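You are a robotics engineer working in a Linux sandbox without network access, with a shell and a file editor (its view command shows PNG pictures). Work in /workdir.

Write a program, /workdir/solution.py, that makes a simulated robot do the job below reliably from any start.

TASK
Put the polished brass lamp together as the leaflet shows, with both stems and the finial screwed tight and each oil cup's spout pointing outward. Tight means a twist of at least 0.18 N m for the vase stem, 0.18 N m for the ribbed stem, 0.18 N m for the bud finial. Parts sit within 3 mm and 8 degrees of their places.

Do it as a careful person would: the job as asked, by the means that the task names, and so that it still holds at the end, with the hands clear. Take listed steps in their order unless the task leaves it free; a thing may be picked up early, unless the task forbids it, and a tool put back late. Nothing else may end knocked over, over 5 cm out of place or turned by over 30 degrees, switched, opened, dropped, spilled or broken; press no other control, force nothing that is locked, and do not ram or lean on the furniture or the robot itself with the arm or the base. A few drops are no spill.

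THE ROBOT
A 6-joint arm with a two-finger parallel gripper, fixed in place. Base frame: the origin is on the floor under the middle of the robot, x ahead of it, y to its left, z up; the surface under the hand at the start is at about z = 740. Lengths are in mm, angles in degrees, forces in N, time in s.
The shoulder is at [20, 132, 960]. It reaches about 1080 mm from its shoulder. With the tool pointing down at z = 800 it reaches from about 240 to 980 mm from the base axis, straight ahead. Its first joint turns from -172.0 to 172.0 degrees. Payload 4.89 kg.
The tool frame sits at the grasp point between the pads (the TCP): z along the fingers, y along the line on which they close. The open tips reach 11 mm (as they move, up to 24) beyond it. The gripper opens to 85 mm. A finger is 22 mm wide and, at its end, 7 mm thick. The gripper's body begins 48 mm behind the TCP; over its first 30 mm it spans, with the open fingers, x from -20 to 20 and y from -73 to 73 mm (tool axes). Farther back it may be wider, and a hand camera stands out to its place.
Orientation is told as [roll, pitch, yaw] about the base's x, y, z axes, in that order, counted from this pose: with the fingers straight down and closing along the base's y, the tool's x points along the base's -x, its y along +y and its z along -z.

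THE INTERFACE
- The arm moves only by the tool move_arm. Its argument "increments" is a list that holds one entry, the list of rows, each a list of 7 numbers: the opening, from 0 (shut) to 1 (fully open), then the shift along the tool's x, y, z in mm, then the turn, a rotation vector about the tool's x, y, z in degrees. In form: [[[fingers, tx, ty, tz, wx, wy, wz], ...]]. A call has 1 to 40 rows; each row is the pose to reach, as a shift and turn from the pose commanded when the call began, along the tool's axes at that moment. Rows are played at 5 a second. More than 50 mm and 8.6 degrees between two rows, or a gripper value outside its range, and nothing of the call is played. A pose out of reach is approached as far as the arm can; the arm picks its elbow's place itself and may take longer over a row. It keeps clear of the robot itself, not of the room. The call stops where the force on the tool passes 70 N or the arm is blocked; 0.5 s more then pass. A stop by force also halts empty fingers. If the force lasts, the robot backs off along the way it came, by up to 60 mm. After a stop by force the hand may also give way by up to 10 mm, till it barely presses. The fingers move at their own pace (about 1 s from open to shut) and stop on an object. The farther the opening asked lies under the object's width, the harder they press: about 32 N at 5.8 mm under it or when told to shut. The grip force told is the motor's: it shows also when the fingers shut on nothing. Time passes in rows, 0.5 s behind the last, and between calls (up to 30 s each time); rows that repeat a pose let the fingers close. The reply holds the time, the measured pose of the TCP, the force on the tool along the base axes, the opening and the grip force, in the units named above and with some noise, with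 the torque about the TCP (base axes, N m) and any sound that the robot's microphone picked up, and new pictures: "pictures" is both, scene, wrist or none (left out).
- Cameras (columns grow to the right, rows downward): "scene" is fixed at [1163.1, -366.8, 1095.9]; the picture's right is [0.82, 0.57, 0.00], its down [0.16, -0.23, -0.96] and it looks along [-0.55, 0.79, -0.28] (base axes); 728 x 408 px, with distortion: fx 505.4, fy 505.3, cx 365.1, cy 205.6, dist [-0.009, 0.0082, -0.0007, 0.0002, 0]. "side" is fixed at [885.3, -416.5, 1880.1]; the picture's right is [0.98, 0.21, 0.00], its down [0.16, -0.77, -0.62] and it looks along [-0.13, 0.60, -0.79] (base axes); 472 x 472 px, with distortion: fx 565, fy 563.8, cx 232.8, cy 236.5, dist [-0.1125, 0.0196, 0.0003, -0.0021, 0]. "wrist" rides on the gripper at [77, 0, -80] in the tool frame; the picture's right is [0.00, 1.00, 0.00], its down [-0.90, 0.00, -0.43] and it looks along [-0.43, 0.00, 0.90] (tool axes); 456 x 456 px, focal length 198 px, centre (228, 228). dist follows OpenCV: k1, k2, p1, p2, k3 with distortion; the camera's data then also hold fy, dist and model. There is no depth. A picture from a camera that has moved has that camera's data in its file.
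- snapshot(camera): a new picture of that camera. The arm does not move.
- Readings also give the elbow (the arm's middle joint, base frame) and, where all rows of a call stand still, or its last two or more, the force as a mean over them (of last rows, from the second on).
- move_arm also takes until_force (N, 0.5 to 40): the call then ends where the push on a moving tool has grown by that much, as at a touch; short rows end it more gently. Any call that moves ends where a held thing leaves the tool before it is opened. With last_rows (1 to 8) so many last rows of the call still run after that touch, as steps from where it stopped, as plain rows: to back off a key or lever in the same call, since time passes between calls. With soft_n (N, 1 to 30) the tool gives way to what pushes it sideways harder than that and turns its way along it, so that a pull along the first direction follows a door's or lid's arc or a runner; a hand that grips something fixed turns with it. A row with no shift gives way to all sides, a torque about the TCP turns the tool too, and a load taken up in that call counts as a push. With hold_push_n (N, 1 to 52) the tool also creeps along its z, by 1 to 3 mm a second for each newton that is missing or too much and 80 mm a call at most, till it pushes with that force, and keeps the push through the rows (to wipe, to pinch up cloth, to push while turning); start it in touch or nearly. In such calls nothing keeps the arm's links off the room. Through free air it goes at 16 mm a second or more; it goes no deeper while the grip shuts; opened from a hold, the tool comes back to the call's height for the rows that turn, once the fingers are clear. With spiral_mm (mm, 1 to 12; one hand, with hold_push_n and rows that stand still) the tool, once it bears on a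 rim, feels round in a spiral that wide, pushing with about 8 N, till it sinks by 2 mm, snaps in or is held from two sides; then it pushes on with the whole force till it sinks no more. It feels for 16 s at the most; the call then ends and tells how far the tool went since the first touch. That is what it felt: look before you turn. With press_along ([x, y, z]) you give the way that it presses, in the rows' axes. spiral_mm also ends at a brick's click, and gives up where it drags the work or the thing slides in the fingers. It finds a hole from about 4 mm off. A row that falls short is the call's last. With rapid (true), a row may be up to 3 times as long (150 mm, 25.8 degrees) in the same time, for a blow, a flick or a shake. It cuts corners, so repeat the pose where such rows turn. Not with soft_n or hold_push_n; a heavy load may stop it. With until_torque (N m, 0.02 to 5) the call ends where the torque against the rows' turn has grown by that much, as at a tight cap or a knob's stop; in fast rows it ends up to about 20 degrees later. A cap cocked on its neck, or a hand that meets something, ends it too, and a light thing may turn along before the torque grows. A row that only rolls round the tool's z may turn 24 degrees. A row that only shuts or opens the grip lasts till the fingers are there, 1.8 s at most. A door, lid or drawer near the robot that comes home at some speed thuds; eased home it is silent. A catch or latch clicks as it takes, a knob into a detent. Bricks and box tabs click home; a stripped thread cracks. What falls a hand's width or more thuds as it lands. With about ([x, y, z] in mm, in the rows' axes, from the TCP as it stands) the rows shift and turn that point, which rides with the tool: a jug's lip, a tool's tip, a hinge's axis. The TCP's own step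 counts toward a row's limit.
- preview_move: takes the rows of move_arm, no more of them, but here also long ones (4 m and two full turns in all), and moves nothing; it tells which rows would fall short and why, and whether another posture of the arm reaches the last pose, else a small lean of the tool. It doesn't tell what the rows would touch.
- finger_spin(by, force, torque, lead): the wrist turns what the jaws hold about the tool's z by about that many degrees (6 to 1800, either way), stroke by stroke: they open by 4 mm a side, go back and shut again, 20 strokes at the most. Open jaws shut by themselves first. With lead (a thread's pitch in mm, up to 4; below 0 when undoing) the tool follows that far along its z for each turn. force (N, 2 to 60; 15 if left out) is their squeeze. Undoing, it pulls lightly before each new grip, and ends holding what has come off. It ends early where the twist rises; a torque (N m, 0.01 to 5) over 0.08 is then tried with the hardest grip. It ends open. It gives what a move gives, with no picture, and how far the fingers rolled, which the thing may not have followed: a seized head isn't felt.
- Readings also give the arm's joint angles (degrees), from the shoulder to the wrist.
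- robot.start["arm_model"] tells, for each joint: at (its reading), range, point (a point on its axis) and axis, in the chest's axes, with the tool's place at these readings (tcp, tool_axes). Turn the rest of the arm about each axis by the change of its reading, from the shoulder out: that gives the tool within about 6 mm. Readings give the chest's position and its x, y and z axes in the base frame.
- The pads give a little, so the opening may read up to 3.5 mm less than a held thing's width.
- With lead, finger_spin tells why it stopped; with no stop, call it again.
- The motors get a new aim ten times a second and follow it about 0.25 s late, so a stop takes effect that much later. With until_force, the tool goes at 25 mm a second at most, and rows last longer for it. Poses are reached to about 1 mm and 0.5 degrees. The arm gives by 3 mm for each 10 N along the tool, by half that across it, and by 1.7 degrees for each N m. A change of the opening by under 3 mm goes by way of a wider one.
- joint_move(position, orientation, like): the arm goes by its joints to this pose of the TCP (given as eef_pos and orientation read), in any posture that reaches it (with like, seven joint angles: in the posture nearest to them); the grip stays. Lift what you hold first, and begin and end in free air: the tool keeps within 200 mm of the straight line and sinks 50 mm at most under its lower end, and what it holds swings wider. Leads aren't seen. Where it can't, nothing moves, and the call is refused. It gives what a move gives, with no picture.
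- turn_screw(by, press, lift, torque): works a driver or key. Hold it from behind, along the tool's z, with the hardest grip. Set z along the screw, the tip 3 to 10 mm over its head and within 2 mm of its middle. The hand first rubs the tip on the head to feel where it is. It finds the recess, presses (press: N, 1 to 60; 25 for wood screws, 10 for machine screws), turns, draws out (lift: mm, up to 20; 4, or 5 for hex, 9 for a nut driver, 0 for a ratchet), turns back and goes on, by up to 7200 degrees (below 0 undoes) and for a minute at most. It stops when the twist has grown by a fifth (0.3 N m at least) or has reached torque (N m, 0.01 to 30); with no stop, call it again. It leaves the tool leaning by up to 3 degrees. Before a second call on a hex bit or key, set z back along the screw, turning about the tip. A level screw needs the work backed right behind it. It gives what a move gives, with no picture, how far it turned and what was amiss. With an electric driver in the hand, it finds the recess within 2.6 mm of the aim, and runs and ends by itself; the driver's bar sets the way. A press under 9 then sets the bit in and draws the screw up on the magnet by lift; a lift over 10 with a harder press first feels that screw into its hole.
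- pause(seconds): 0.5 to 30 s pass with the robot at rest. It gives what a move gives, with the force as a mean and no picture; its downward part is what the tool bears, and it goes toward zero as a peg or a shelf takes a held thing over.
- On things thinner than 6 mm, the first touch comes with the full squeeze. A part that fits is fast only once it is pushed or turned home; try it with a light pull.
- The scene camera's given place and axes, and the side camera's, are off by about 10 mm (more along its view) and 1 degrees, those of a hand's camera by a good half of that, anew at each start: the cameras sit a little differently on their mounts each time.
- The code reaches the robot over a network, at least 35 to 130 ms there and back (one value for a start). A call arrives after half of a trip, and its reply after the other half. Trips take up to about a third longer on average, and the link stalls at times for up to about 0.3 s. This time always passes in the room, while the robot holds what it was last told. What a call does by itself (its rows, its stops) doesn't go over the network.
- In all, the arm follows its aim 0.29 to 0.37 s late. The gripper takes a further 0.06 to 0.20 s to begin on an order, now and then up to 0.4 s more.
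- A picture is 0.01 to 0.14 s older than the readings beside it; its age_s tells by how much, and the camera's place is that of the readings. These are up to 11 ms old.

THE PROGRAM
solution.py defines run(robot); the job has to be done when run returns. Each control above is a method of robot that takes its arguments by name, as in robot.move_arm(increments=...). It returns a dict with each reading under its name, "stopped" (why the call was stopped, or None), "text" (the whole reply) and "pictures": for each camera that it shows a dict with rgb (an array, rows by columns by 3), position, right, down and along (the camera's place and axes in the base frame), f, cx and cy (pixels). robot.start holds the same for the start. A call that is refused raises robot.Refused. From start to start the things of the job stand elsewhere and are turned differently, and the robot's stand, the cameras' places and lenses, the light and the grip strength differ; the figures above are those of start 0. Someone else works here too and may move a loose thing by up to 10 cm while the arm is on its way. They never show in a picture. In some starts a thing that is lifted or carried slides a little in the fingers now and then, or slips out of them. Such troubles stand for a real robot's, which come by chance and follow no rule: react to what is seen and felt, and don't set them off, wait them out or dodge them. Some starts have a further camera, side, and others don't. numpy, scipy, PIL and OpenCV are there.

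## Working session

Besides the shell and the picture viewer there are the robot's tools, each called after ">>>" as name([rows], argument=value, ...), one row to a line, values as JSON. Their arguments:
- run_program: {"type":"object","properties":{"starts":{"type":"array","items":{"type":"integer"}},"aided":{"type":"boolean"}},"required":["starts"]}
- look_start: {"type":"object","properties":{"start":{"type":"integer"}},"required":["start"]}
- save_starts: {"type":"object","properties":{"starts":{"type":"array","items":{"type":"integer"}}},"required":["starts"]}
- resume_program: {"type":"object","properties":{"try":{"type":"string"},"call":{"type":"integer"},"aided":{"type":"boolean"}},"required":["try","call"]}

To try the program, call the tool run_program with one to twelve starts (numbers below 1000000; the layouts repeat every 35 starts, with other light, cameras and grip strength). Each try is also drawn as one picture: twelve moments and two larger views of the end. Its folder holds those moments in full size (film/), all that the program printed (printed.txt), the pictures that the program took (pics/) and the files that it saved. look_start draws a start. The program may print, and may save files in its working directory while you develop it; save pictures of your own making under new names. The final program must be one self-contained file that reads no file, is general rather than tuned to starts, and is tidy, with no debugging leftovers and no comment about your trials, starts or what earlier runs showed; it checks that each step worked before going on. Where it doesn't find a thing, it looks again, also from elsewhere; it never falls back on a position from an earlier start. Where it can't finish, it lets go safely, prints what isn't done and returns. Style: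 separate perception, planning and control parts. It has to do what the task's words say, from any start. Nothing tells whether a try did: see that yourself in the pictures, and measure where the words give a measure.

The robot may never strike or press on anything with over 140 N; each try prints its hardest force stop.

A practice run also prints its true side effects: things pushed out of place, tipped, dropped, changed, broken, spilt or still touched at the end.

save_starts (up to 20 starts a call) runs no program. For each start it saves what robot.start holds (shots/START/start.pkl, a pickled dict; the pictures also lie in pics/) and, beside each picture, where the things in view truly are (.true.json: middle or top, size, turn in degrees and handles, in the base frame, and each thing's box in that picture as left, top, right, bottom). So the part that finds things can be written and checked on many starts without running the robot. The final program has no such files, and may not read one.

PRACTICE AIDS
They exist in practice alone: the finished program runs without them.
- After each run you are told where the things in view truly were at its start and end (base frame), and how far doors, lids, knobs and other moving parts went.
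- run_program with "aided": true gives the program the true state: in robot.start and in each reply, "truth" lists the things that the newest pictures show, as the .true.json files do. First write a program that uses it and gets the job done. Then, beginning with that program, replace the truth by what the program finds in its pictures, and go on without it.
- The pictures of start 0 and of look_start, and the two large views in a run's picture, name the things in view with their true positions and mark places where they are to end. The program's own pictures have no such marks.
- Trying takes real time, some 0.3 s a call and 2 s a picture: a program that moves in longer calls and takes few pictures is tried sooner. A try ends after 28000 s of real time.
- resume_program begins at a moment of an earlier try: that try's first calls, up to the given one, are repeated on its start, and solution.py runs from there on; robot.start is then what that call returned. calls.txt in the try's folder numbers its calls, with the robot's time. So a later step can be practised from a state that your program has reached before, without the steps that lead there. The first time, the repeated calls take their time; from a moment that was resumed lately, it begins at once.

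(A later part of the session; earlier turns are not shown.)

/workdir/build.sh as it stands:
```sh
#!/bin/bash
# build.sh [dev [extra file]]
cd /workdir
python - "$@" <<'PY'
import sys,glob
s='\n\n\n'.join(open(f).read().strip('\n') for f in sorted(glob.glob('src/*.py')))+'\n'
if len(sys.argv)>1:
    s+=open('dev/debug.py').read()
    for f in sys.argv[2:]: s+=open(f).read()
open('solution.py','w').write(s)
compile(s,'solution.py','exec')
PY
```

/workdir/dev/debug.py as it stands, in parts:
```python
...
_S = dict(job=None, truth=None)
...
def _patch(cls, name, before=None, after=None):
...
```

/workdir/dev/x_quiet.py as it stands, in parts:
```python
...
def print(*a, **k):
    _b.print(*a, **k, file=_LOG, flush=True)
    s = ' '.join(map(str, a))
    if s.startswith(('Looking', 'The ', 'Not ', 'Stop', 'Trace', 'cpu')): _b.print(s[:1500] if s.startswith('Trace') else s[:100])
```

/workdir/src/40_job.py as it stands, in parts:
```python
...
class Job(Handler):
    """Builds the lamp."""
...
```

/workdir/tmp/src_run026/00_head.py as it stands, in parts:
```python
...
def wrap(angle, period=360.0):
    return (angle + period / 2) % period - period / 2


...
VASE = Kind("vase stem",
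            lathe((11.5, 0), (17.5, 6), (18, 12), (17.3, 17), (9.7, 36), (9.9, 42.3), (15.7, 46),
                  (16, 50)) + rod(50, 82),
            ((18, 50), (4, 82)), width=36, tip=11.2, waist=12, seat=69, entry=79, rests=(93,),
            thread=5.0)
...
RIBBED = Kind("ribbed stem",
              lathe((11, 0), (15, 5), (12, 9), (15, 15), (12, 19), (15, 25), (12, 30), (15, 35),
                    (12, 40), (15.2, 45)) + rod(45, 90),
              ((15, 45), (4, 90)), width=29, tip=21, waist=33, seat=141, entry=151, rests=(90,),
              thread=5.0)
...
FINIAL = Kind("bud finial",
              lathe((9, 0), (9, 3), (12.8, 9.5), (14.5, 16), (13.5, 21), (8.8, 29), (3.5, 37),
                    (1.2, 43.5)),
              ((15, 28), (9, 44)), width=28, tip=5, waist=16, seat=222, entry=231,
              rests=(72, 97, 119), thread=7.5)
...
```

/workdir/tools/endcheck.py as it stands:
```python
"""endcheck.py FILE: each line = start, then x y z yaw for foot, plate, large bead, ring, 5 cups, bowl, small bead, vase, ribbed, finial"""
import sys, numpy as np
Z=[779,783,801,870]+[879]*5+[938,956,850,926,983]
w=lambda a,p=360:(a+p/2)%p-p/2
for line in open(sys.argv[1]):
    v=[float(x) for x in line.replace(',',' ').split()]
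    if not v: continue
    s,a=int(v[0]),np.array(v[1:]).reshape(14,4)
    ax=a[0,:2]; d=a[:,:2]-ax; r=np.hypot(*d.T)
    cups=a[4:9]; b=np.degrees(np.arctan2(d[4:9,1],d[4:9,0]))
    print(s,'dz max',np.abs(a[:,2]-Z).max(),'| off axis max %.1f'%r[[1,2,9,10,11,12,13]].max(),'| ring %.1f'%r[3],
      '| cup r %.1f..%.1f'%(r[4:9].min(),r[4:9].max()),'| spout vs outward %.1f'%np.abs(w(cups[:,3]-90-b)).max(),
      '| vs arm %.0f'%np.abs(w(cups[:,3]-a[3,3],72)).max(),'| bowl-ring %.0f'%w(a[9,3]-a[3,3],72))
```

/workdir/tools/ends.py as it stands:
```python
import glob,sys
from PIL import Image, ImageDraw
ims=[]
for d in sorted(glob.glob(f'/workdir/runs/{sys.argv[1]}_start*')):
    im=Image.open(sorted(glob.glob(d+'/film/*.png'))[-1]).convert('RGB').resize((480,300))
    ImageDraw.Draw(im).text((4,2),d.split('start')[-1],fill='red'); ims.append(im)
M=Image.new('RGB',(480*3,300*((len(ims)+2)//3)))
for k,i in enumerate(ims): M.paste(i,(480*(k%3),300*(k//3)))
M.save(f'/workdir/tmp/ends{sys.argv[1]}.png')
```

```bash
cd /workdir; cp solution.py tmp/solution_035.py; rm -rf tmp/src_run035; cp -r src tmp/src_run035; cat > tmp/e035.txt <<'E'
135 686 548 779 26 686 549 783 -139 686 549 801 -161 681 546 870 -61 701 480 879 11 757 541 879 84 635 596 879 -133 625 515 879 -60 716 613 879 155 687 549 938 -59 687 549 956 -18 686 548 850 -172 686 548 926 118 686 548 983 -156
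136 731 87 779 -44 731 87 783 -19 731 87 801 116 725 89 870 -95 661 94 879 -95 704 23 879 -24 785 41 879 49 716 156 879 -168 792 124 879 122 731 88 938 124 731 88 956 13 731 87 850 92 731 87 926 158 731 87 983 -164
137 585 379 779 -155 586 379 783 -67 586 379 801 91 581 384 870 -137 521 350 879 -64 654 367 879 79 620 441 879 151 537 431 879 -137 594 310 879 7 585 380 938 -61 585 379 956 44 585 379 850 -87 585 379 926 -16 585 379 983 50
138 594 587 779 -25 594 587 783 55 593 588 801 -160 600 586 870 76 662 570 879 75 597 517 879 3 631 647 879 148 527 562 879 -68 548 641 879 -141 593 588 938 7 594 588 956 -142 594 587 850 110 594 587 926 -133 594 587 983 126
139 544 568 779 -148 545 568 783 -49 545 568 801 112 551 568 870 90 488 526 879 -53 615 569 879 90 567 501 879 17 566 635 879 162 487 609 879 -126 545 568 938 -124 544 568 956 -108 544 568 850 -78 544 568 926 -122 544 568 983 36
140 693 514 779 -38 694 515 783 -43 694 515 801 115 700 514 870 83 723 579 879 155 632 480 879 -61 707 446 879 12 642 563 879 -133 763 506 879 83 694 514 938 -59 694 514 956 138 693 514 850 13 693 514 926 76 693 514 983 -161
141 572 558 779 -37 572 559 783 148 572 559 801 -144 574 553 870 20 643 562 879 92 514 598 879 -124 517 516 879 -52 596 493 879 20 591 627 879 164 572 559 938 21 572 559 956 42 572 558 850 -100 572 558 926 113 572 558 983 29
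142 718 509 779 -107 719 509 783 85 718 509 801 -124 718 503 870 0 677 566 879 -143 759 567 879 144 652 487 879 -71 719 439 879 0 786 488 879 72 718 508 938 -72 718 508 956 -132 718 509 850 106 718 509 926 -60 718 509 983 -174
143 643 512 779 -143 642 513 783 -56 642 512 801 39 638 509 870 -57 583 475 879 -57 588 557 879 -129 661 445 879 15 669 579 879 158 713 509 879 87 643 512 938 162 643 512 956 -140 643 512 850 -66 643 512 926 178 643 512 983 -29
144 655 384 779 -154 655 384 783 -62 655 384 801 -3 661 383 870 77 590 357 879 -67 724 368 879 77 661 314 879 5 609 438 879 -139 692 445 879 149 655 384 938 80 655 384 956 -16 655 384 850 178 655 384 926 158 655 384 983 108
145 704 526 779 -37 704 526 783 -48 703 526 801 25 706 531 870 150 639 496 879 -65 656 577 879 -137 738 587 879 150 773 511 879 79 711 456 879 7 704 526 938 -135 704 526 956 57 704 526 850 -134 704 526 926 -19 704 526 983 9
146 561 553 779 -43 562 553 783 31 561 552 801 -80 556 549 870 -53 505 510 879 -53 504 593 879 -125 631 554 879 90 582 620 879 163 585 486 879 19 561 552 938 -125 561 552 956 -72 561 553 850 57 561 553 926 -112 561 553 983 88
E
python tools/endcheck.py tmp/e035.txt; python tools/ends.py 035; ls runs/035_start136; grep -n -i "spin" runs/035_start136/calls.txt | cut -c1-260; ls dev tools
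```

```text
135 dz max 0.0 | off axis max 1.4 | ring 5.4 | cup r 69.4..71.6 | spout vs outward 1.6 | vs arm 1 | bowl-ring 2
136 dz max 0.0 | off axis max 1.0 | ring 6.3 | cup r 69.5..71.3 | spout vs outward 1.1 | vs arm 1 | bowl-ring 3
137 dz max 0.0 | off axis max 1.0 | ring 6.4 | cup r 69.6..71.2 | spout vs outward 1.6 | vs arm 1 | bowl-ring 4
138 dz max 0.0 | off axis max 1.4 | ring 6.1 | cup r 70.1..71.5 | spout vs outward 1.5 | vs arm 1 | bowl-ring 3
139 dz max 0.0 | off axis max 1.0 | ring 7.0 | cup r 70.0..71.0 | spout vs outward 1.9 | vs arm 1 | bowl-ring 2
140 dz max 0.0 | off axis max 1.4 | ring 7.0 | cup r 69.4..71.6 | spout vs outward 0.9 | vs arm 1 | bowl-ring 2
141 dz max 0.0 | off axis max 1.0 | ring 5.4 | cup r 69.2..71.6 | spout vs outward 1.2 | vs arm 0 | bowl-ring 1
142 dz max 0.0 | off axis max 1.0 | ring 6.0 | cup r 69.6..71.2 | spout vs outward 1.3 | vs arm 1 | bowl-ring 0
143 dz max 0.0 | off axis max 1.4 | ring 5.8 | cup r 69.4..71.9 | spout vs outward 1.3 | vs arm 1 | bowl-ring 3
144 dz max 0.0 | off axis max 0.0 | ring 6.1 | cup r 70.3..71.3 | spout vs outward 0.6 | vs arm 0 | bowl-ring 3
145 dz max 0.0 | off axis max 1.0 | ring 5.4 | cup r 69.8..71.6 | spout vs outward 1.3 | vs arm 1 | bowl-ring 3
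146 dz max 0.0 | off axis max 1.0 | ring 6.4 | cup r 69.6..71.2 | spout vs outward 0.8 | vs arm 1 | bowl-ring 0
calls.txt
film
film.png
pics
printed.txt
solution.py
138:138 342.7 s finger_spin
139:139 393.6 s finger_spin
183:183 540.5 s finger_spin
184:184 601.0 s finger_spin
391:391 1100.0 s finger_spin
392:392 1162.1 s finger_spin
393:393 1211.5 s finger_spin
395:395 1233.1 s finger_spin
396:396 1253.1 s finger_spin
dev:
base.py
cal1.py
debug.py
ex1.py
ex2.py
ex3.py
ex4.py
ex5.py
fit2.py
lib.py
mk_worlds.py
mock.py
shapefit.py
t_crown.py
t_kin.py
unw.py
vis.py
x_drop.py
x_faults.py
x_insert.py
x_probe.py
x_quiet.py
x_slide.py
x_survey.py
x_tight.py
x_tip.py
x_trace.py
x_twist.py

tools:
ed.py
endcheck.py
ends.py
log.sh
mont.py
```

View /workdir/tmp/ends035.png

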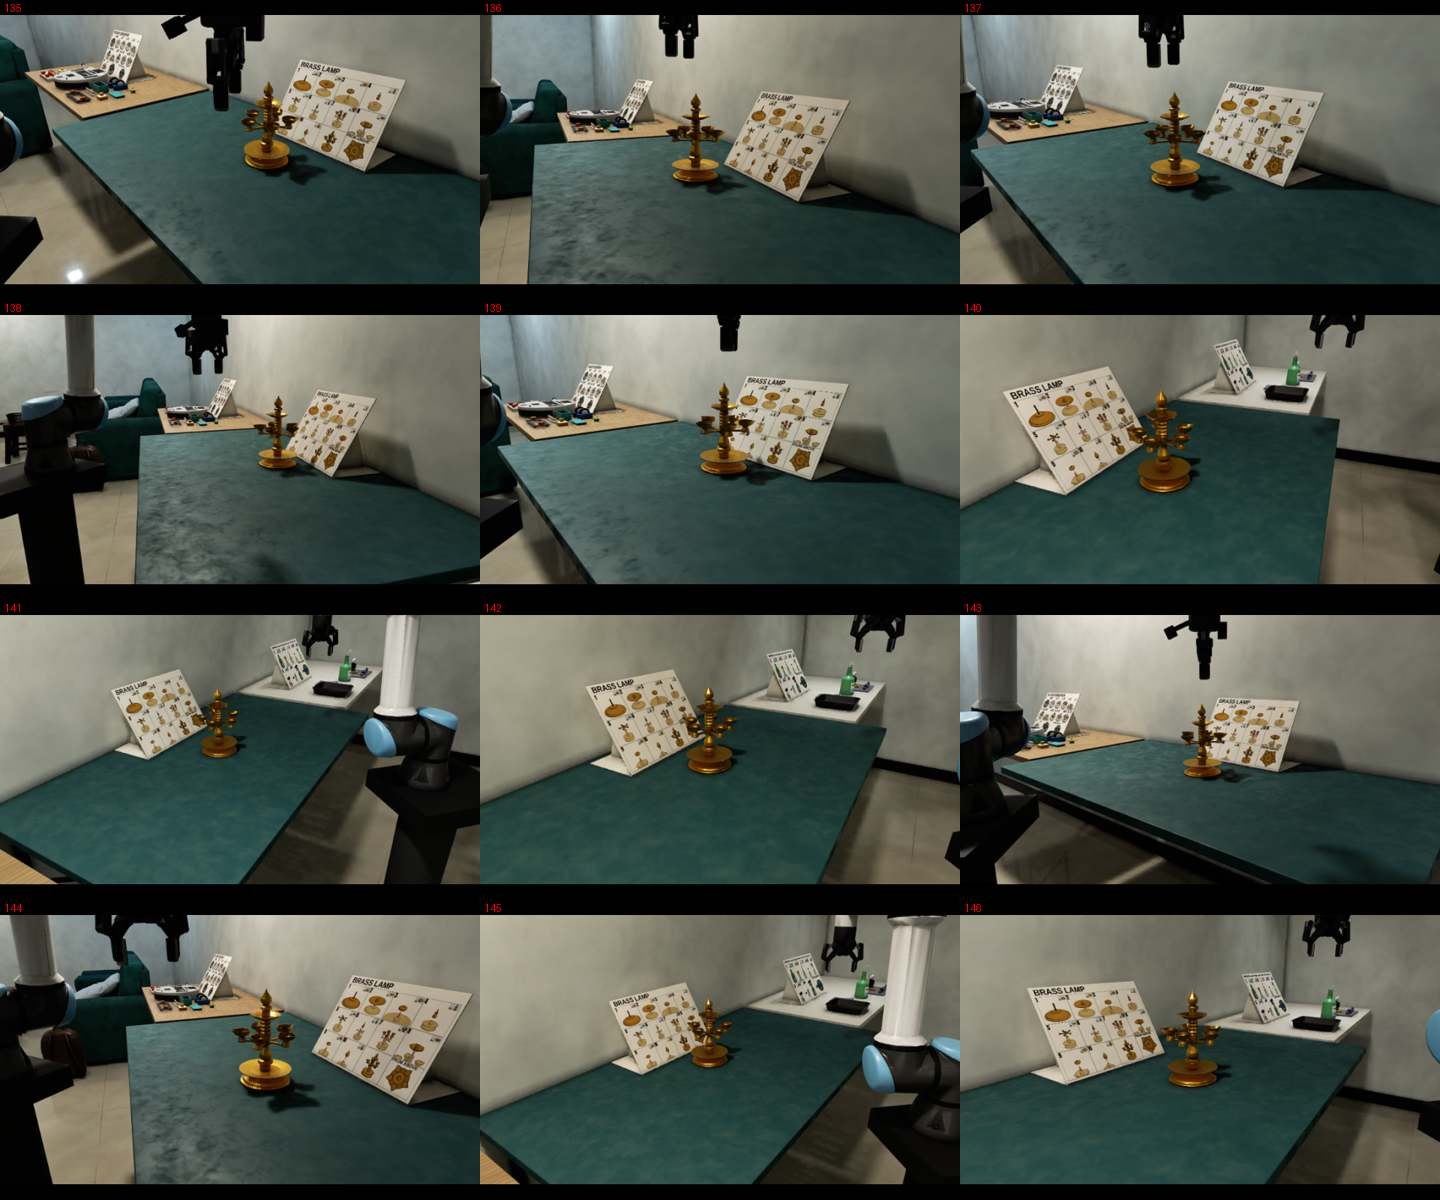

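```bash
cd /workdir; cat dev/x_tight.py; echo ------; cat dev/x_twist.py; echo ------; cat dev/debug.py; echo -----; cat dev/x_trace.py dev/x_quiet.py; grep -l "TIGHT\|tight:" runs/*/printed.txt runs/*/log.txt 2>/dev/null | head -20; grep -l "x_tight\|def probe" runs/*/solution.py | head
```

```text
import builtins as _b
_LOG = open('log.txt', 'w')
def print(*a, **k):
    _b.print(*a, **k, file=_LOG, flush=True)
    s = ' '.join(map(str, a))
    if s.startswith(('Looking', 'The ', 'Not ', 'Stop', 'Trace', 'cpu')): _b.print(s[:1500] if s.startswith('Trace') else s[:100])
def _yaws(job):
    T = {t['name']: t['yaw'] for t in job.arm.robot.snapshot(camera='scene')['truth']}
    T.update({t['name']: t['yaw'] for t in job.arm.robot.snapshot(camera='wrist')['truth']})
    return np.array([T.get(k, np.nan) for k in ('bud finial', 'ribbed stem', 'vase stem', 'lamp foot', 'lipped bowl', 'five-armed ring')])
_rd = Job.run_down
def _probe(job, part):
    if part.kind is not FINIAL: return _rd(job, part)
    arm = job.arm; y0 = _yaws(job)
    def note(tag):
        d = -wrap(_yaws(job) - y0)
        print(f"TT {tag} over {wrap(d[0]-d[1]):.0f} rib-vase {d[1]-d[2]:.0f} vase-foot {d[2]-d[3]:.0f} foot {d[3]:.0f} bowl-ring {-(d[4]-d[5]):.0f} z {arm.pose.p[2]:.1f} F {arm.reading['gripper_force']}")
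    note('start')
    while job.turned < 2080:
        if job.screw(part, max(min(1800, 2110 - job.turned), 6)): break
    note(f'turned {job.turned}')
    for thr in (0.10, 0.18, 0.26):
        arm.grip(42.0); arm.move(tool_pose(arm.pose.p, -UP, np.array(-100.0))); arm.grip(0.0)
        for call in range(3):
            arm.play([[0, 0, 0, 0, 0, 1.5 * k] for k in range(1, 41)], until_torque=thr)
            if arm.stopped or (call and thr > .1): break
        note(f'slow {thr} stop {bool(arm.stopped)} T {arm.reading["wrist_torque"][2]} roll {roll_of(arm.pose)+100:.0f}')
    arm.grip(42.0)
    twist = _rd(job, part); note(f'run_down {twist}')
    for k in range(8):
        if twist >= 0.5: break
        t = job.screw(part, 300); twist = max(twist, t); note(f'extra {t}')
    return twist
Job.run_down = _probe
------
def _yaw(job, kind):
    T = {t['name']: t['yaw'] for t in job.arm.reading['truth']}
    return T.get(kind.name), T.get('lamp foot'), T.get('five-armed ring'), T.get('lipped bowl')
_spin = Arm.spin
def _probing_spin(arm, angle, torque):
    r = _spin(arm, angle, torque); job = _S['job']; kind = job.lamp[-1].kind
    if r[1]:
        arm.robot.snapshot(camera='wrist'); arm.robot.snapshot(camera='scene')
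        arm.grip(0.0); print('TW after spin', _yaw(job, kind), round(arm.twist(), 3), arm.reading['gripper_force'], arm.width)
        line = []
        for k in range(12):
            arm.roll(-3.0); first = arm.reading['wrist_torque'][2]; line.append((round(arm.twist(), 2), first, _yaw(job, kind)[0]))
        print('TW back', line); line = []
        for k in range(18):
            arm.roll(3.0); first = arm.reading['wrist_torque'][2]; line.append((round(arm.twist(), 2), first, _yaw(job, kind)[0]))
            if line[-1][0] > .3: break
        print('TW forth', line, _yaw(job, kind))
        arm.let_go()
        for k in range(2):
            r2 = _spin(arm, 200, torque); print('TW again', r2, _yaw(job, kind))
    return r
Arm.spin = _probing_spin
------


# ---------------- dev only ----------------
import pickle as _pk, time as _time, traceback as _tb
np.set_printoptions(precision=2, suppress=True, linewidth=200)
_KINDS = {k.name: k for k in ORDER}
_VIEWS = []
_S = dict(job=None, truth=None)
def _truth_part(t):
    k = _KINDS[t['name']]; c = np.array(t['centre'], float)
    yaw = t['yaw'] + {'oil cup': -90, 'five-armed ring': -90, 'lipped bowl': 54}.get(k.name, 0)
    if k is CUP: c = c - 4.5 * heading(np.array(float(yaw)))
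    if k is RING: c = c - 6.3 * heading(np.array(float(yaw)))
    c[2] = t['foot_top_z'][0]
    return c, yaw, t['tilt']
def _match(part):
    T = [t for t in (_S['truth'] or []) if t['name'] == part.kind.name]
    return min(T, key=lambda t: np.linalg.norm(np.array(t['centre']) - part.middle())) if T else None
def _err(part):
    t = _match(part)
    if not t: return ''
    if t['tilt'] > 15 or part.tipped:
        c = part.pose.apply(np.array([[4.5 * (part.kind is CUP), 0, part.kind.height / 2]]))[0]
        return f"err {c - t['centre']} tilt {part.pose.tilt:.0f} true {t['tilt']}"
    c, yaw, tilt = _truth_part(t)
    return f"err {part.pose.p - c}" + (f" yaw {wrap(part.pose.yaw - yaw, part.kind.period):.1f}" if part.kind.period else '') + (f" tilt {tilt}" if tilt else '')
def _big(part):
    t = _match(part)
    if not t: return False
    if t['tilt'] > 15 or part.tipped: return abs(part.pose.tilt - t['tilt']) > 5
    c, yaw, tilt = _truth_part(t)
    return np.linalg.norm(c - part.pose.p) > 2.5 or abs(tilt - part.pose.tilt) > 2.5
def _held(job): return Part(job.load.kind, job.arm.pose.then(job.load.pose))
def _now(): return _S['job'].arm.reading['t']
_SKIP = ('t:', 'eef', 'orient', 'contact', 'wrist_t', 'width', 'gripper_f', 'joint', 'elbow', 'chest', 'truth')
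def _extra(r): return ' | '.join(l.split(';')[0] for l in r['text'].split('\n') if not l.startswith(_SKIP + ('mean', 'joints allow')))[:300]
def _patch(cls, name, before=None, after=None):
    f = getattr(cls, name) if cls else globals()[name]
    def g(*a, **k):
        if before: before(*a, **k)
        r = f(*a, **k)
        if after: after(r, *a, **k)
        return r
    if cls: setattr(cls, name, g)
    else: globals()[name] = g
def _after_call(r, arm, control, **k):
    rd = arm.reading; job = _S['job']
    if rd.get('truth'): _S['truth'] = rd['truth']
    ex = _extra(rd)
    if control != 'move_arm' or (rd['stopped'] and 'as much as was asked' not in rd['stopped']) or 'heard' in ex or 'reach' in ex or 'spiral_mm' in k:
        print(f"      [{rd['t']}] {control} {rd['eef_pos']} w {rd['width']} F {rd['contact_force']} {ex}")
    if job and job.load and _S.get('trace') and (arm.width < 5 or _big(_held(job))):
        print(f"      [{rd['t']}] held w {rd['width']} z {_held(job).pose.p[2]-TABLE:.1f} {_err(_held(job))}")
_call = Arm.call
def _logged_call(arm, control, **k):
    try: _call(arm, control, **k)
    finally: _after_call(None, arm, control, **k)
Arm.call = _logged_call
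_move = Arm.move
def _logged_move(arm, *w, **k):
    try: _move(arm, *w, **k)
    except Setback as s:
        if 'short' in str(s): print('SHORT', arm.pose.p, [x.p for x in w], arm.reading['text'][:900])
        raise
Arm.move = _logged_move
def _picture(self):
    r = self.robot.snapshot(camera='wrist')
    if r.get('truth'): _S['truth'] = r['truth']
    if hasattr(_S['job'], 'load'): _VIEWS.append(dict(t=_now(), picture=r['pictures']['wrist'], hand=tuple(self.pose), width=self.width, truth=r.get('truth'),
                       stage=[f.name for f in _tb.extract_stack()[-9:-1] if f.name != 'g'], mount=_S['job'].mount,
                       parts=[(p.kind.name, tuple(p.pose)) for p in _S['job'].others()],
                       load=_S['job'].load and (_S['job'].load.kind.name, tuple(_S['job'].load.pose))))
    return r['pictures']['wrist']
Arm.picture = _picture
_patch(Job, '__init__', before=lambda job, robot: _S.update(job=job))
def _show_survey(r, job):
    print(f"[{_now()}] survey done, {len(_VIEWS)} pictures, leaflet {job.table.leaflet.pose.p} {job.table.leaflet.pose.yaw:.0f}")
    for p in job.loose:
        if id(p) not in _S.setdefault('seen', {}): _S['seen'][id(p)] = p; print('    ', p.kind.name, p.pose.p, _err(p))
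_patch(Job, 'survey', after=_show_survey)
_patch(None, 'fit_mount', after=lambda r, *a: print('mount', r.mount, r.support, r.pose.p))
_patch(None, 'fit_outline', after=lambda r, *a, **k: _S.update(fit=r))
def _fit(): f = _S['fit']; return f"support {f.support:.2f}/{f.count}"
_patch(Job, 'locate', after=lambda r, job, part: print(f"[{_now()}] located {part.kind.name} {part.pose.p} {_fit()} {_err(part)}"))
def _lean(R): return np.degrees(np.arcsin(R[2, 0]))
_patch(Job, 'squeeze', after=lambda r, job, part, grasp: print(f"[{_now()}]   grip w {job.arm.width}/{grasp.width:.0f} F {job.arm.reading['gripper_force']} tilt {_lean(grasp.pose.R):.0f}>{_lean(grasp.setting):.0f} gap {grasp.gap:.1f} roll {roll_of(grasp.pose):.0f} hover {_fit()} {_S['fit'].pose.p-part.pose.p}"))
_patch(Job, 'insert', after=lambda r, job: print(f"[{_now()}]   inserted {_held(job).pose.p - r.p} {_err(_held(job))}"))
_patch(Job, 'set_down', after=lambda r, job: print(f"[{_now()}]   set down {job.loose[-1].pose.p} {_err(job.loose[-1])}"))
_patch(Job, 'measure_ring', after=lambda r, job: print(f"[{_now()}]   ring {job.ring.pose.p-job.lamp[0].pose.p} {_fit()} {_err(job.ring)}"))
_patch(Job, 'follow_lamp', after=lambda r, job, v, tol: print(f"[{_now()}]   lamp {r} {_fit()} fit {_S['fit'].pose.p-job.lamp[0].pose.p} {wrap(_S['fit'].pose.yaw-job.lamp[0].pose.yaw):.1f} {_err(job.lamp[0])}"))
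_patch(Job, 'turn_error', after=lambda r, job, p: print(f"[{_now()}]   {p.kind.name} turned {r and round(r,1)} nominal {_err(p)}"))
_run = run
def run(robot):
    t0 = _time.process_time()
    try:
        _dev_setup()
        _run(robot)
    except _Stop:
        pass
    except Exception:
        print(_tb.format_exc())
    print('cpu', round(_time.process_time() - t0), 'sim', _now(), 'setbacks', _S['job'].setbacks)
    _pk.dump(_VIEWS, open('views.pkl', 'wb'))
class _Stop(Exception): pass
def _stop(*a, **k): raise _Stop()
def _dev_setup(): pass
-----
def _dev_setup():
    global MOST_SETBACKS
    MOST_SETBACKS = 7
    _S['trace'] = True
import builtins as _b
_LOG = open('log.txt', 'w')
def print(*a, **k):
    _b.print(*a, **k, file=_LOG, flush=True)
    s = ' '.join(map(str, a))
    if s.startswith(('Looking', 'The ', 'Not ', 'Stop', 'Trace', 'cpu')): _b.print(s[:1500] if s.startswith('Trace') else s[:100])
runs/013_start0/printed.txt
runs/015_start2/printed.txt
runs/015_start4/printed.txt
```

```bash
cd /workdir; for f in $(grep -l "^TT " runs/*/log.txt runs/*/printed.txt 2>/dev/null); do echo "== $f"; grep "^TT " $f | cut -c1-150; done | head -90; for f in $(grep -l "^TW " runs/*/log.txt runs/*/printed.txt 2>/dev/null | head -2); do echo "== $f"; grep "^TW " $f | cut -c1-420 | tail -6; done
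```

```text
== runs/023_start20/log.txt
TT start over 0 rib-vase 0 vase-foot 0 foot -0 bowl-ring -0 z 998.5 F 39.1
TT turned 2110.0 over -57 rib-vase 0 vase-foot 0 foot -0 bowl-ring -0 z 993.1 F 0.1
TT slow 0.1 stop True T -0.11 roll 56 over -1 rib-vase 0 vase-foot 0 foot -0 bowl-ring -0 z 993.1 F 39.0
TT slow 0.18 stop True T -0.03 roll 14 over 13 rib-vase 0 vase-foot 0 foot -0 bowl-ring -0 z 993.2 F 38.8
TT slow 0.26 stop True T -0.13 roll 16 over 17 rib-vase 0 vase-foot 0 foot -0 bowl-ring -0 z 992.6 F 39.1
TT run_down 0.5 over 31 rib-vase 1 vase-foot 0 foot -0 bowl-ring -1 z 992.7 F 0.1
== runs/023_start21/log.txt
TT start over 0 rib-vase 0 vase-foot 0 foot -0 bowl-ring -0 z 998.2 F 33.9
TT turned 2110.0 over -49 rib-vase 0 vase-foot 0 foot -0 bowl-ring -0 z 989.8 F 0.0
TT slow 0.1 stop True T -0.08 roll 48 over -2 rib-vase 0 vase-foot 0 foot -0 bowl-ring -0 z 989.5 F 33.7
TT slow 0.18 stop True T -0.05 roll 11 over 9 rib-vase 0 vase-foot 0 foot -0 bowl-ring -0 z 989.2 F 33.9
TT slow 0.26 stop True T -0.2 roll 6 over 15 rib-vase 0 vase-foot 0 foot -0 bowl-ring -0 z 989.3 F 33.5
TT run_down 0.5 over 36 rib-vase 3 vase-foot 2 foot -0 bowl-ring -2 z 990.8 F 0.0
== runs/023_start22/log.txt
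TT start over 0 rib-vase 0 vase-foot 0 foot -0 bowl-ring -0 z 997.9 F 31.9
TT turned 2110.0 over -51 rib-vase 0 vase-foot 0 foot -0 bowl-ring -0 z 991.9 F 0.1
TT slow 0.1 stop True T -0.07 roll 50 over -1 rib-vase 0 vase-foot 0 foot -0 bowl-ring -0 z 991.7 F 31.6
TT slow 0.18 stop True T -0.16 roll 10 over 9 rib-vase 0 vase-foot 0 foot -0 bowl-ring -0 z 991.6 F 32.0
TT slow 0.26 stop True T -0.13 roll 7 over 15 rib-vase 0 vase-foot 0 foot -0 bowl-ring -0 z 991.7 F 31.3
TT run_down 0.47 over 32 rib-vase 1 vase-foot 1 foot -0 bowl-ring -2 z 989.6 F 0.1
TT extra 0.0 over 33 rib-vase 2 vase-foot 2 foot -0 bowl-ring -2 z 991.3 F 0.2
TT extra 0.0 over 35 rib-vase 3 vase-foot 2 foot -0 bowl-ring -3 z 990.0 F 0.1
TT extra 0.0 over 36 rib-vase 4 vase-foot 3 foot -0 bowl-ring -4 z 991.3 F 0.0
TT extra 0.5 over 38 rib-vase 5 vase-foot 4 foot -0 bowl-ring -6 z 990.1 F 0.0
== runs/023_start23/log.txt
TT start over 0 rib-vase 0 vase-foot 0 foot -0 bowl-ring -0 z 998.0 F 24.1
TT turned 2110.0 over -51 rib-vase 0 vase-foot 0 foot -0 bowl-ring -0 z 991.7 F 0.0
TT slow 0.1 stop True T -0.12 roll 50 over -2 rib-vase 0 vase-foot 0 foot -0 bowl-ring -0 z 991.9 F 23.1
TT slow 0.18 stop True T -0.09 roll 12 over 10 rib-vase 0 vase-foot 0 foot -0 bowl-ring -0 z 992.1 F 24.0
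TT slow 0.26 stop True T -0.09 roll 7 over 16 rib-vase 0 vase-foot 0 foot -0 bowl-ring -0 z 992.1 F 23.5
TT run_down 0.38 over 27 rib-vase 1 vase-foot 0 foot 1 bowl-ring -1 z 990.9 F 0.0
TT extra 0.0 over 27 rib-vase 2 vase-foot 0 foot 1 bowl-ring -1 z 990.1 F 0.2
TT extra 0.0 over 29 rib-vase 1 vase-foot 1 foot 1 bowl-ring -2 z 991.1 F 0.0
TT extra 0.38 over 30 rib-vase 2 vase-foot 1 foot 1 bowl-ring -2 z 990.0 F 0.0
TT extra 0.0 over 31 rib-vase 3 vase-foot 1 foot 1 bowl-ring -3 z 989.8 F 0.1
TT extra 0.29 over 32 rib-vase 3 vase-foot 2 foot 1 bowl-ring -4 z 989.9 F 0.1
TT extra 0.0 over 33 rib-vase 4 vase-foot 2 foot 1 bowl-ring -4 z 990.6 F 0.1
TT extra 0.0 over 33 rib-vase 4 vase-foot 3 foot 1 bowl-ring -4 z 990.1 F 0.1
TT extra 0.29 over 33 rib-vase 5 vase-foot 3 foot 1 bowl-ring -4 z 990.1 F 0.0
== runs/023_start24/log.txt
TT start over 0 rib-vase 0 vase-foot 0 foot -0 bowl-ring -0 z 998.7 F 43.8
TT turned 2110.0 over -50 rib-vase 0 vase-foot 0 foot -0 bowl-ring -0 z 991.6 F 0.1
TT slow 0.1 stop True T -0.14 roll 52 over 2 rib-vase 0 vase-foot 0 foot -0 bowl-ring -0 z 991.2 F 43.8
TT slow 0.18 stop True T -0.14 roll 8 over 10 rib-vase 0 vase-foot 0 foot -0 bowl-ring -0 z 991.5 F 44.0
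TT slow 0.26 stop True T -0.16 roll 6 over 15 rib-vase 0 vase-foot 0 foot -0 bowl-ring -0 z 991.6 F 43.9
TT run_down 0.5 over 32 rib-vase 0 vase-foot 0 foot -0 bowl-ring -0 z 991.6 F 0.0
== runs/023_start25/log.txt
TT start over 0 rib-vase 0 vase-foot 0 foot -0 bowl-ring -0 z 998.6 F 25.8
TT turned 2110.0 over -56 rib-vase 0 vase-foot 0 foot -0 bowl-ring -0 z 990.7 F 0.0
TT slow 0.1 stop True T -0.08 roll 55 over -1 rib-vase 0 vase-foot 0 foot -0 bowl-ring -0 z 989.9 F 25.7
TT slow 0.18 stop True T -0.1 roll 11 over 10 rib-vase 0 vase-foot 0 foot -0 bowl-ring -0 z 989.5 F 25.4
TT slow 0.26 stop True T -0.11 roll 14 over 17 rib-vase 0 vase-foot 0 foot -0 bowl-ring -0 z 989.6 F 26.1
TT run_down 0.45 over 31 rib-vase 1 vase-foot 0 foot 1 bowl-ring -1 z 991.3 F 0.0
TT extra 0.41 over 33 rib-vase 2 vase-foot 1 foot 1 bowl-ring -2 z 990.0 F 0.0
TT extra 0.0 over 35 rib-vase 3 vase-foot 1 foot 1 bowl-ring -3 z 991.0 F 0.1
TT extra 0.41 over 35 rib-vase 4 vase-foot 2 foot 1 bowl-ring -4 z 989.8 F 0.1
TT extra 0.0 over 37 rib-vase 4 vase-foot 3 foot 1 bowl-ring -4 z 991.2 F 0.1
TT extra 0.46 over 37 rib-vase 5 vase-foot 3 foot 1 bowl-ring -5 z 990.5 F 0.1
TT extra 0.0 over 38 rib-vase 6 vase-foot 3 foot 1 bowl-ring -5 z 991.3 F 0.1
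TT extra 0.0 over 39 rib-vase 6 vase-foot 4 foot 1 bowl-ring -6 z 990.7 F 0.0
TT extra 0.0 over 40 rib-vase 7 vase-foot 4 foot 1 bowl-ring -7 z 990.1 F 0.0
== runs/023_start26/log.txt
TT start over 0 rib-vase 0 vase-foot 0 foot -0 bowl-ring -0 z 998.4 F 40.4
TT turned 2110.0 over -52 rib-vase 0 vase-foot 0 foot -0 bowl-ring -0 z 992.0 F 0.1
TT slow 0.1 stop True T -0.12 roll 51 over -2 rib-vase 0 vase-foot 0 foot -0 bowl-ring -0 z 992.6 F 40.4
TT slow 0.18 stop True T -0.06 roll 13 over 11 rib-vase 0 vase-foot 0 foot -0 bowl-ring -0 z 993.0 F 40.6
TT slow 0.26 stop True T -0.05 roll 4 over 15 rib-vase 0 vase-foot 0 foot -0 bowl-ring -0 z 993.0 F 40.6
TT run_down 0.5 over 34 rib-vase 1 vase-foot 0 foot -0 bowl-ring -1 z 993.2 F 0.1
== runs/023_start27/log.txt
TT start over 0 rib-vase 0 vase-foot 0 foot -0 bowl-ring -0 z 998.6 F 41.9
TT turned 2110.0 over -56 rib-vase 0 vase-foot 0 foot -0 bowl-ring 1 z 991.9 F 0.1
TT slow 0.1 stop True T -0.1 roll 54 over -2 rib-vase 0 vase-foot 0 foot -0 bowl-ring 1 z 991.5 F 41.4
TT slow 0.18 stop True T -0.11 roll 11 over 9 rib-vase 0 vase-foot 0 foot -0 bowl-ring -0 z 990.6 F 41.6
TT slow 0.26 stop True T -0.16 roll 16 over 15 rib-vase 0 vase-foot 0 foot -0 bowl-ring -0 z 990.8 F 41.9
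TT run_down 0.5 over 35 rib-vase 0 vase-foot 0 foot -0 bowl-ring -0 z 990.9 F 0.0
== runs/023_start29/log.txt
TT start over 0 rib-vase 0 vase-foot 0 foot -0 bowl-ring -0 z 998.5 F 33.8
TT turned 2110.0 over -46 rib-vase 0 vase-foot 0 foot -0 bowl-ring -0 z 994.8 F 0.0
TT slow 0.1 stop True T -0.11 roll 45 over -1 rib-vase 0 vase-foot 0 foot -0 bowl-ring -0 z 993.7 F 34.1
TT slow 0.18 stop True T -0.17 roll 10 over 9 rib-vase 0 vase-foot 0 foot -0 bowl-ring -0 z 994.1 F 33.9
TT slow 0.26 stop True T -0.16 roll 7 over 15 rib-vase 0 vase-foot 0 foot -0 bowl-ring -0 z 994.3 F 34.0
TT run_down 0.5 over 30 rib-vase 1 vase-foot 0 foot -0 bowl-ring -0 z 994.7 F 0.0
== runs/023_start30/log.txt
TT start over 0 rib-vase 0 vase-foot 0 foot -0 bowl-ring -0 z 999.0 F 33.8
TT turned 2110.0 over -58 rib-vase -1 vase-foot 0 foot -0 bowl-ring -1 z 992.1 F 0.1
TT slow 0.1 stop True T -0.12 roll 58 over 0 rib-vase -1 vase-foot 0 foot -0 bowl-ring -1 z 992.0 F 33.9
TT slow 0.18 stop True T 0.01 roll 13 over 13 rib-vase 0 vase-foot 0 foot -0 bowl-ring -1 z 992.4 F 33.3
TT slow 0.26 stop True T -0.14 roll 14 over 16 rib-vase 0 vase-foot 0 foot -0 bowl-ring -1 z 992.8 F 33.6
TT run_down 0.5 over 36 rib-vase 2 vase-foot 2 foot -0 bowl-ring -3 z 991.1 F 0.1
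== runs/020_start2/printed.txt
TW again (200.0, 0.0) (-67.0, -111.0, 8.0, -54.0)
TW after spin (-160.0, -111.0, 8.0, -59.0) -0.002 21.0 28.9
TW back [(np.float64(-0.03), -0.06, -160.0), (np.float64(-0.03), -0.08, -159.0), (np.float64(-0.05), -0.07, -159.0), (np.float64(-0.04), -0.06, -159.0), (np.float64(-0.06), -0.13, -158.0), (np.float64(-0.08), -0.12, -158.0), (np.float64(-0.06), -0.13, -156.0), (np.float64(-0.06), -0.08, -153.0), (np.float64(-0.05), -0.08, -149.0), (np.float64(-0.05), -0.08, -147.0), (np.float64(-0.04), -0.04, -143.0), (np.float64(-0.
TW forth [(np.float64(0.08), 0.09, -143.0), (np.float64(0.1), 0.16, -145.0), (np.float64(0.06), 0.08, -148.0), (np.float64(0.1), 0.16, -150.0), (np.float64(0.09), 0.15, -152.0), (np.float64(0.14), 0.19, -154.0), (np.float64(0.1), 0.15, -155.0), (np.float64(0.15), 0.18, -156.0), (np.float64(0.13), 0.2, -157.0), (np.float64(0.1), 0.16, -158.0), (np.float64(0.11), 0.19, -158.0), (np.float64(0.12), 0.14, -159.0), (np.flo
TW again (200.0, 0.0) (-164.0, -111.0, 7.0, -60.0)
TW again (200.0, 0.0) (-166.0, -111.0, 7.0, -61.0)
```

```bash
cd /workdir; cat > dev/x_over.py <<'E'
def _yaws(job):
    T = {t['name']: t['yaw'] for t in job.arm.robot.snapshot(camera='scene')['truth']}
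    T.update({t['name']: t['yaw'] for t in job.arm.robot.snapshot(camera='wrist')['truth']})
    return np.array([T.get(k, np.nan) for k in ('bud finial', 'ribbed stem', 'vase stem', 'lamp foot')])
_rd = Job.run_down
def _rd2(job, part):
    k = [FINIAL, RIBBED, VASE].index(part.kind); y = _yaws(job)
    _S.setdefault('zero', {}).setdefault(k, y[k] - y[k + 1]); _S['F'] = job.arm.reading['gripper_force']
    return _rd(job, part)
Job.run_down = _rd2
def _over(r, job, part):
    y = _yaws(job)
    print('The angles past the seat', {['finial', 'ribbed', 'vase'][k]: float(-wrap(y[k] - y[k + 1] - z)) for k, z in _S['zero'].items()}, 'F', _S['F'])
_patch(Job, 'tighten', after=_over)
E
./build.sh dev dev/x_trace.py dev/x_quiet.py dev/x_over.py; grep -h "screwed down" runs/02[789]*/printed.txt runs/035*/printed.txt | awk '{print $3, $(NF-2)}' | sort | uniq -c | sort -k3 | head -12; grep -l "finial is screwed down to 0.\(2\|3[0-4]\)" runs/02[789]*/printed.txt runs/035*/printed.txt
```

```text
      1 finial 0.29
      1 finial 0.32
      1 finial 0.33
      1 finial 0.34
      1 finial 0.36
      1 stem 0.38
      2 finial 0.38
      1 finial 0.40
      2 stem 0.40
      1 finial 0.41
      2 stem 0.41
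      1 finial 0.42
runs/028_start117/printed.txt
runs/029_start133/printed.txt
runs/035_start136/printed.txt
runs/035_start142/printed.txt
```

>>> run_program(starts=[136,142,117,133], aided=true)

```text
start 136: the program ran to its end; ended at 1297 s after 439 calls; force stops 0; side effects: none; picture: runs/036_start136/film.png
truly, at the start (base frame, mm): lamp foot middle [731.0, 88.0, 779.0], turned -43.0 degrees; drip plate middle [512.0, 141.0, 751.0], turned -19.0 degrees; large bead middle [454.0, 450.0, 747.0], turned 160.0 degrees; five-armed ring middle [750.0, 302.0, 751.0], turned -100.0 degrees; oil cup middle [677.0, -288.0, 754.0], turned -172.0 degrees; oil cup middle [624.0, -117.0, 754.0], turned 129.0 degrees; oil cup middle [849.0, -398.0, 754.0], turned -12.0 degrees; oil cup middle [721.0, -478.0, 754.0], turned -179.0 degrees; oil cup middle [508.0, -79.0, 754.0], turned -173.0 degrees; lipped bowl middle [772.0, -140.0, 752.0], turned 125.0 degrees; small bead middle [576.0, 6.0, 746.0], turned 5.0 degrees; vase stem middle [656.0, 451.0, 781.0], turned 141.0 degrees; ribbed stem middle [874.0, 342.0, 785.0], turned -163.0 degrees; bud finial middle [543.0, -265.0, 761.0], turned -177.0 degrees
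truly, at the end (base frame, mm): lamp foot middle [762.0, 153.0, 779.0], turned -43.0 degrees; drip plate middle [762.0, 152.0, 783.0], turned -19.0 degrees; large bead middle [763.0, 153.0, 801.0], turned 129.0 degrees; five-armed ring middle [761.0, 159.0, 870.0], turned -163.0 degrees; oil cup middle [692.0, 155.0, 879.0], turned -91.0 degrees; oil cup middle [740.0, 86.0, 879.0], turned -18.0 degrees; oil cup middle [818.0, 111.0, 879.0], turned 52.0 degrees; oil cup middle [742.0, 221.0, 879.0], turned -163.0 degrees; oil cup middle [821.0, 193.0, 879.0], turned 125.0 degrees; lipped bowl middle [762.0, 153.0, 938.0], turned 127.0 degrees; small bead middle [761.0, 153.0, 956.0], turned 20.0 degrees; vase stem middle [762.0, 153.0, 850.0], turned 88.0 degrees; ribbed stem middle [762.0, 153.0, 926.0], turned 168.0 degrees; bud finial middle [762.0, 153.0, 983.0], turned -167.0 degrees
The vase stem is screwed down to 0.41 N m.
The angles past the seat {'vase': 16.0} F 20.4
The ribbed stem is screwed down to 0.41 N m.
The angles past the seat {'vase': 16.0, 'ribbed': 17.0} F 21.2
Looking again: the part has slipped in the fingers, or out of them
The bud finial is screwed down to 0.34 N m.
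The angles past the seat {'vase': 17.0, 'ribbed': 18.0, 'finial': 26.0} F 20.7
The lamp is together.
cpu 70 sim 1297.5 setbacks 0

start 142: the program ran to its end; ended at 1454 s after 418 calls; force stops 0; side effects: none; picture: runs/036_start142/film.png
truly, at the start (base frame, mm): lamp foot middle [752.0, 535.0, 779.0], turned -107.0 degrees; drip plate middle [424.0, 460.0, 751.0], turned 95.0 degrees; large bead middle [318.0, 709.0, 747.0], turned -94.0 degrees; five-armed ring middle [548.0, 629.0, 751.0], turned 46.0 degrees; oil cup middle [886.0, 211.0, 754.0], turned -100.0 degrees; oil cup middle [1014.0, 276.0, 754.0], turned 160.0 degrees; oil cup middle [791.0, 257.0, 754.0], turned -91.0 degrees; oil cup middle [663.0, 338.0, 754.0], turned 13.0 degrees; oil cup middle [966.0, 352.0, 754.0], turned 66.0 degrees; lipped bowl middle [844.0, 392.0, 752.0], turned -54.0 degrees; small bead middle [675.0, 419.0, 746.0], turned -136.0 degrees; vase stem middle [534.0, 804.0, 781.0], turned 148.0 degrees; ribbed stem middle [412.0, 829.0, 785.0], turned -7.0 degrees; bud finial middle [776.0, 116.0, 761.0], turned -168.0 degrees
truly, at the end (base frame, mm): lamp foot middle [718.0, 509.0, 779.0], turned -106.0 degrees; drip plate middle [718.0, 510.0, 783.0], turned 85.0 degrees; large bead middle [719.0, 510.0, 801.0], turned -124.0 degrees; five-armed ring middle [719.0, 503.0, 870.0], turned 1.0 degrees; oil cup middle [677.0, 566.0, 879.0], turned -143.0 degrees; oil cup middle [787.0, 488.0, 879.0], turned 72.0 degrees; oil cup middle [653.0, 486.0, 879.0], turned -70.0 degrees; oil cup middle [720.0, 439.0, 879.0], turned 0.0 degrees; oil cup middle [759.0, 567.0, 879.0], turned 145.0 degrees; lipped bowl middle [718.0, 509.0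, 938.0], turned -71.0 degrees; small bead middle [718.0, 509.0, 956.0], turned -134.0 degrees; vase stem middle [718.0, 509.0, 850.0], turned 105.0 degrees; ribbed stem middle [718.0, 509.0, 926.0], turned -60.0 degrees; bud finial middle [718.0, 509.0, 983.0], turned -172.0 degrees
The vase stem is screwed down to 0.50 N m.
The angles past the seat {'vase': 17.0} F 22.6
The ribbed stem is screwed down to 0.41 N m.
The angles past the seat {'vase': 17.0, 'ribbed': 17.0} F 22.9
The bud finial is screwed down to 0.33 N m.
The angles past the seat {'vase': 20.0, 'ribbed': 20.0, 'finial': 25.0} F 22.1
The lamp is together.
cpu 74 sim 1454.4 setbacks 0

start 117: the program ran to its end; ended at 1356 s after 431 calls; force stops 0; side effects: none; picture: runs/036_start117/film.png
truly, at the start (base frame, mm): lamp foot middle [745.0, 466.0, 779.0], turned 132.0 degrees; drip plate middle [388.0, 443.0, 751.0], turned 113.0 degrees; large bead middle [283.0, 769.0, 747.0], turned 95.0 degrees; five-armed ring middle [599.0, 621.0, 751.0], turned -107.0 degrees; oil cup middle [509.0, 367.0, 754.0], turned 138.0 degrees; oil cup middle [862.0, 122.0, 754.0], turned -8.0 degrees; oil cup middle [785.0, 301.0, 754.0], turned 50.0 degrees; oil cup middle [908.0, 197.0, 754.0], turned -15.0 degrees; oil cup middle [708.0, 327.0, 754.0], turned -130.0 degrees; lipped bowl middle [929.0, 366.0, 752.0], turned 177.0 degrees; small bead middle [701.0, 16.0, 746.0], turned 147.0 degrees; vase stem middle [397.0, 789.0, 781.0], turned 54.0 degrees; ribbed stem middle [449.0, 660.0, 785.0], turned 99.0 degrees; bud finial middle [617.0, 242.0, 761.0], turned -53.0 degrees
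truly, at the end (base frame, mm): lamp foot middle [744.0, 465.0, 779.0], turned 129.0 degrees; drip plate middle [745.0, 465.0, 783.0], turned 99.0 degrees; large bead middle [745.0, 465.0, 801.0], turned 52.0 degrees; five-armed ring middle [740.0, 470.0, 870.0], turned -140.0 degrees; oil cup middle [781.0, 525.0, 879.0], turned 149.0 degrees; oil cup middle [813.0, 448.0, 879.0], turned 77.0 degrees; oil cup middle [698.0, 519.0, 879.0], turned -139.0 degrees; oil cup middle [750.0, 395.0, 879.0], turned 5.0 degrees; oil cup middle [680.0, 438.0, 879.0], turned -68.0 degrees; lipped bowl middle [745.0, 464.0, 938.0], turned -135.0 degrees; small bead middle [745.0, 465.0, 956.0], turned 172.0 degrees; vase stem middle [744.0, 465.0, 850.0], turned 0.0 degrees; ribbed stem middle [744.0, 465.0, 926.0], turned 47.0 degrees; bud finial middle [744.0, 465.0, 983.0], turned -66.0 degrees
The vase stem is screwed down to 0.47 N m.
The angles past the seat {'vase': 19.0} F 19.9
The ribbed stem is screwed down to 0.38 N m.
The angles past the seat {'vase': 20.0, 'ribbed': 24.0} F 20.0
Looking again: something has been moved near the oil cup
Looking again: the part has slipped in the fingers, or out of them
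The bud finial is screwed down to 0.33 N m.
The angles past the seat {'vase': 21.0, 'ribbed': 24.0, 'finial': 24.0} F 19.5
The lamp is together.
cpu 76 sim 1356.0 setbacks 0

start 133: the program ran to its end; ended at 1265 s after 390 calls; force stops 0; side effects: none; picture: runs/036_start133/film.png
truly, at the start (base frame, mm): lamp foot middle [236.0, 399.0, 779.0], turned 56.0 degrees; drip plate middle [449.0, 301.0, 751.0], turned -41.0 degrees; large bead middle [323.0, 503.0, 747.0], turned -173.0 degrees; five-armed ring middle [88.0, 659.0, 751.0], turned 66.0 degrees; oil cup middle [583.0, 209.0, 754.0], turned -35.0 degrees; oil cup middle [688.0, 64.0, 754.0], turned -103.0 degrees; oil cup middle [872.0, 154.0, 754.0], turned -122.0 degrees; oil cup middle [564.0, 477.0, 754.0], turned -45.0 degrees; oil cup middle [920.0, 290.0, 754.0], turned -176.0 degrees; lipped bowl middle [750.0, 283.0, 752.0], turned -54.0 degrees; small bead middle [750.0, 139.0, 746.0], turned -137.0 degrees; vase stem middle [350.0, 639.0, 781.0], turned -98.0 degrees; ribbed stem middle [489.0, 458.0, 785.0], turned -53.0 degrees; bud finial middle [691.0, 224.0, 761.0], turned -167.0 degrees
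truly, at the end (base frame, mm): lamp foot middle [237.0, 404.0, 779.0], turned 55.0 degrees; drip plate middle [237.0, 403.0, 783.0], turned -13.0 degrees; large bead middle [238.0, 404.0, 801.0], turned -171.0 degrees; five-armed ring middle [240.0, 399.0, 870.0], turned 30.0 degrees; oil cup middle [272.0, 343.0, 879.0], turned 30.0 degrees; oil cup middle [190.0, 352.0, 879.0], turned -42.0 degrees; oil cup middle [173.0, 433.0, 879.0], turned -114.0 degrees; oil cup middle [306.0, 418.0, 879.0], turned 102.0 degrees; oil cup middle [245.0, 474.0, 879.0], turned 174.0 degrees; lipped bowl middle [237.0, 404.0, 938.0], turned -39.0 degrees; small bead middle [237.0, 404.0, 956.0], turned -91.0 degrees; vase stem middle [237.0, 404.0, 850.0], turned -129.0 degrees; ribbed stem middle [237.0, 404.0, 926.0], turned -69.0 degrees; bud finial middle [237.0, 404.0, 983.0], turned -158.0 degrees
The vase stem is screwed down to 0.50 N m.
The angles past the seat {'vase': 18.0} F 22.0
The ribbed stem is screwed down to 0.45 N m.
The angles past the seat {'vase': 19.0, 'ribbed': 22.0} F 21.4
Looking again: something has been moved near the oil cup
The bud finial is screwed down to 0.36 N m.
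The angles past the seat {'vase': 20.0, 'ribbed': 23.0, 'finial': 28.0} F 21.3
The lamp is together.
cpu 78 sim 1264.6 setbacks 0
```

```bash
cd /workdir; ./build.sh; cmp solution.py tmp/solution_035.py && echo same
```

```text
same
```

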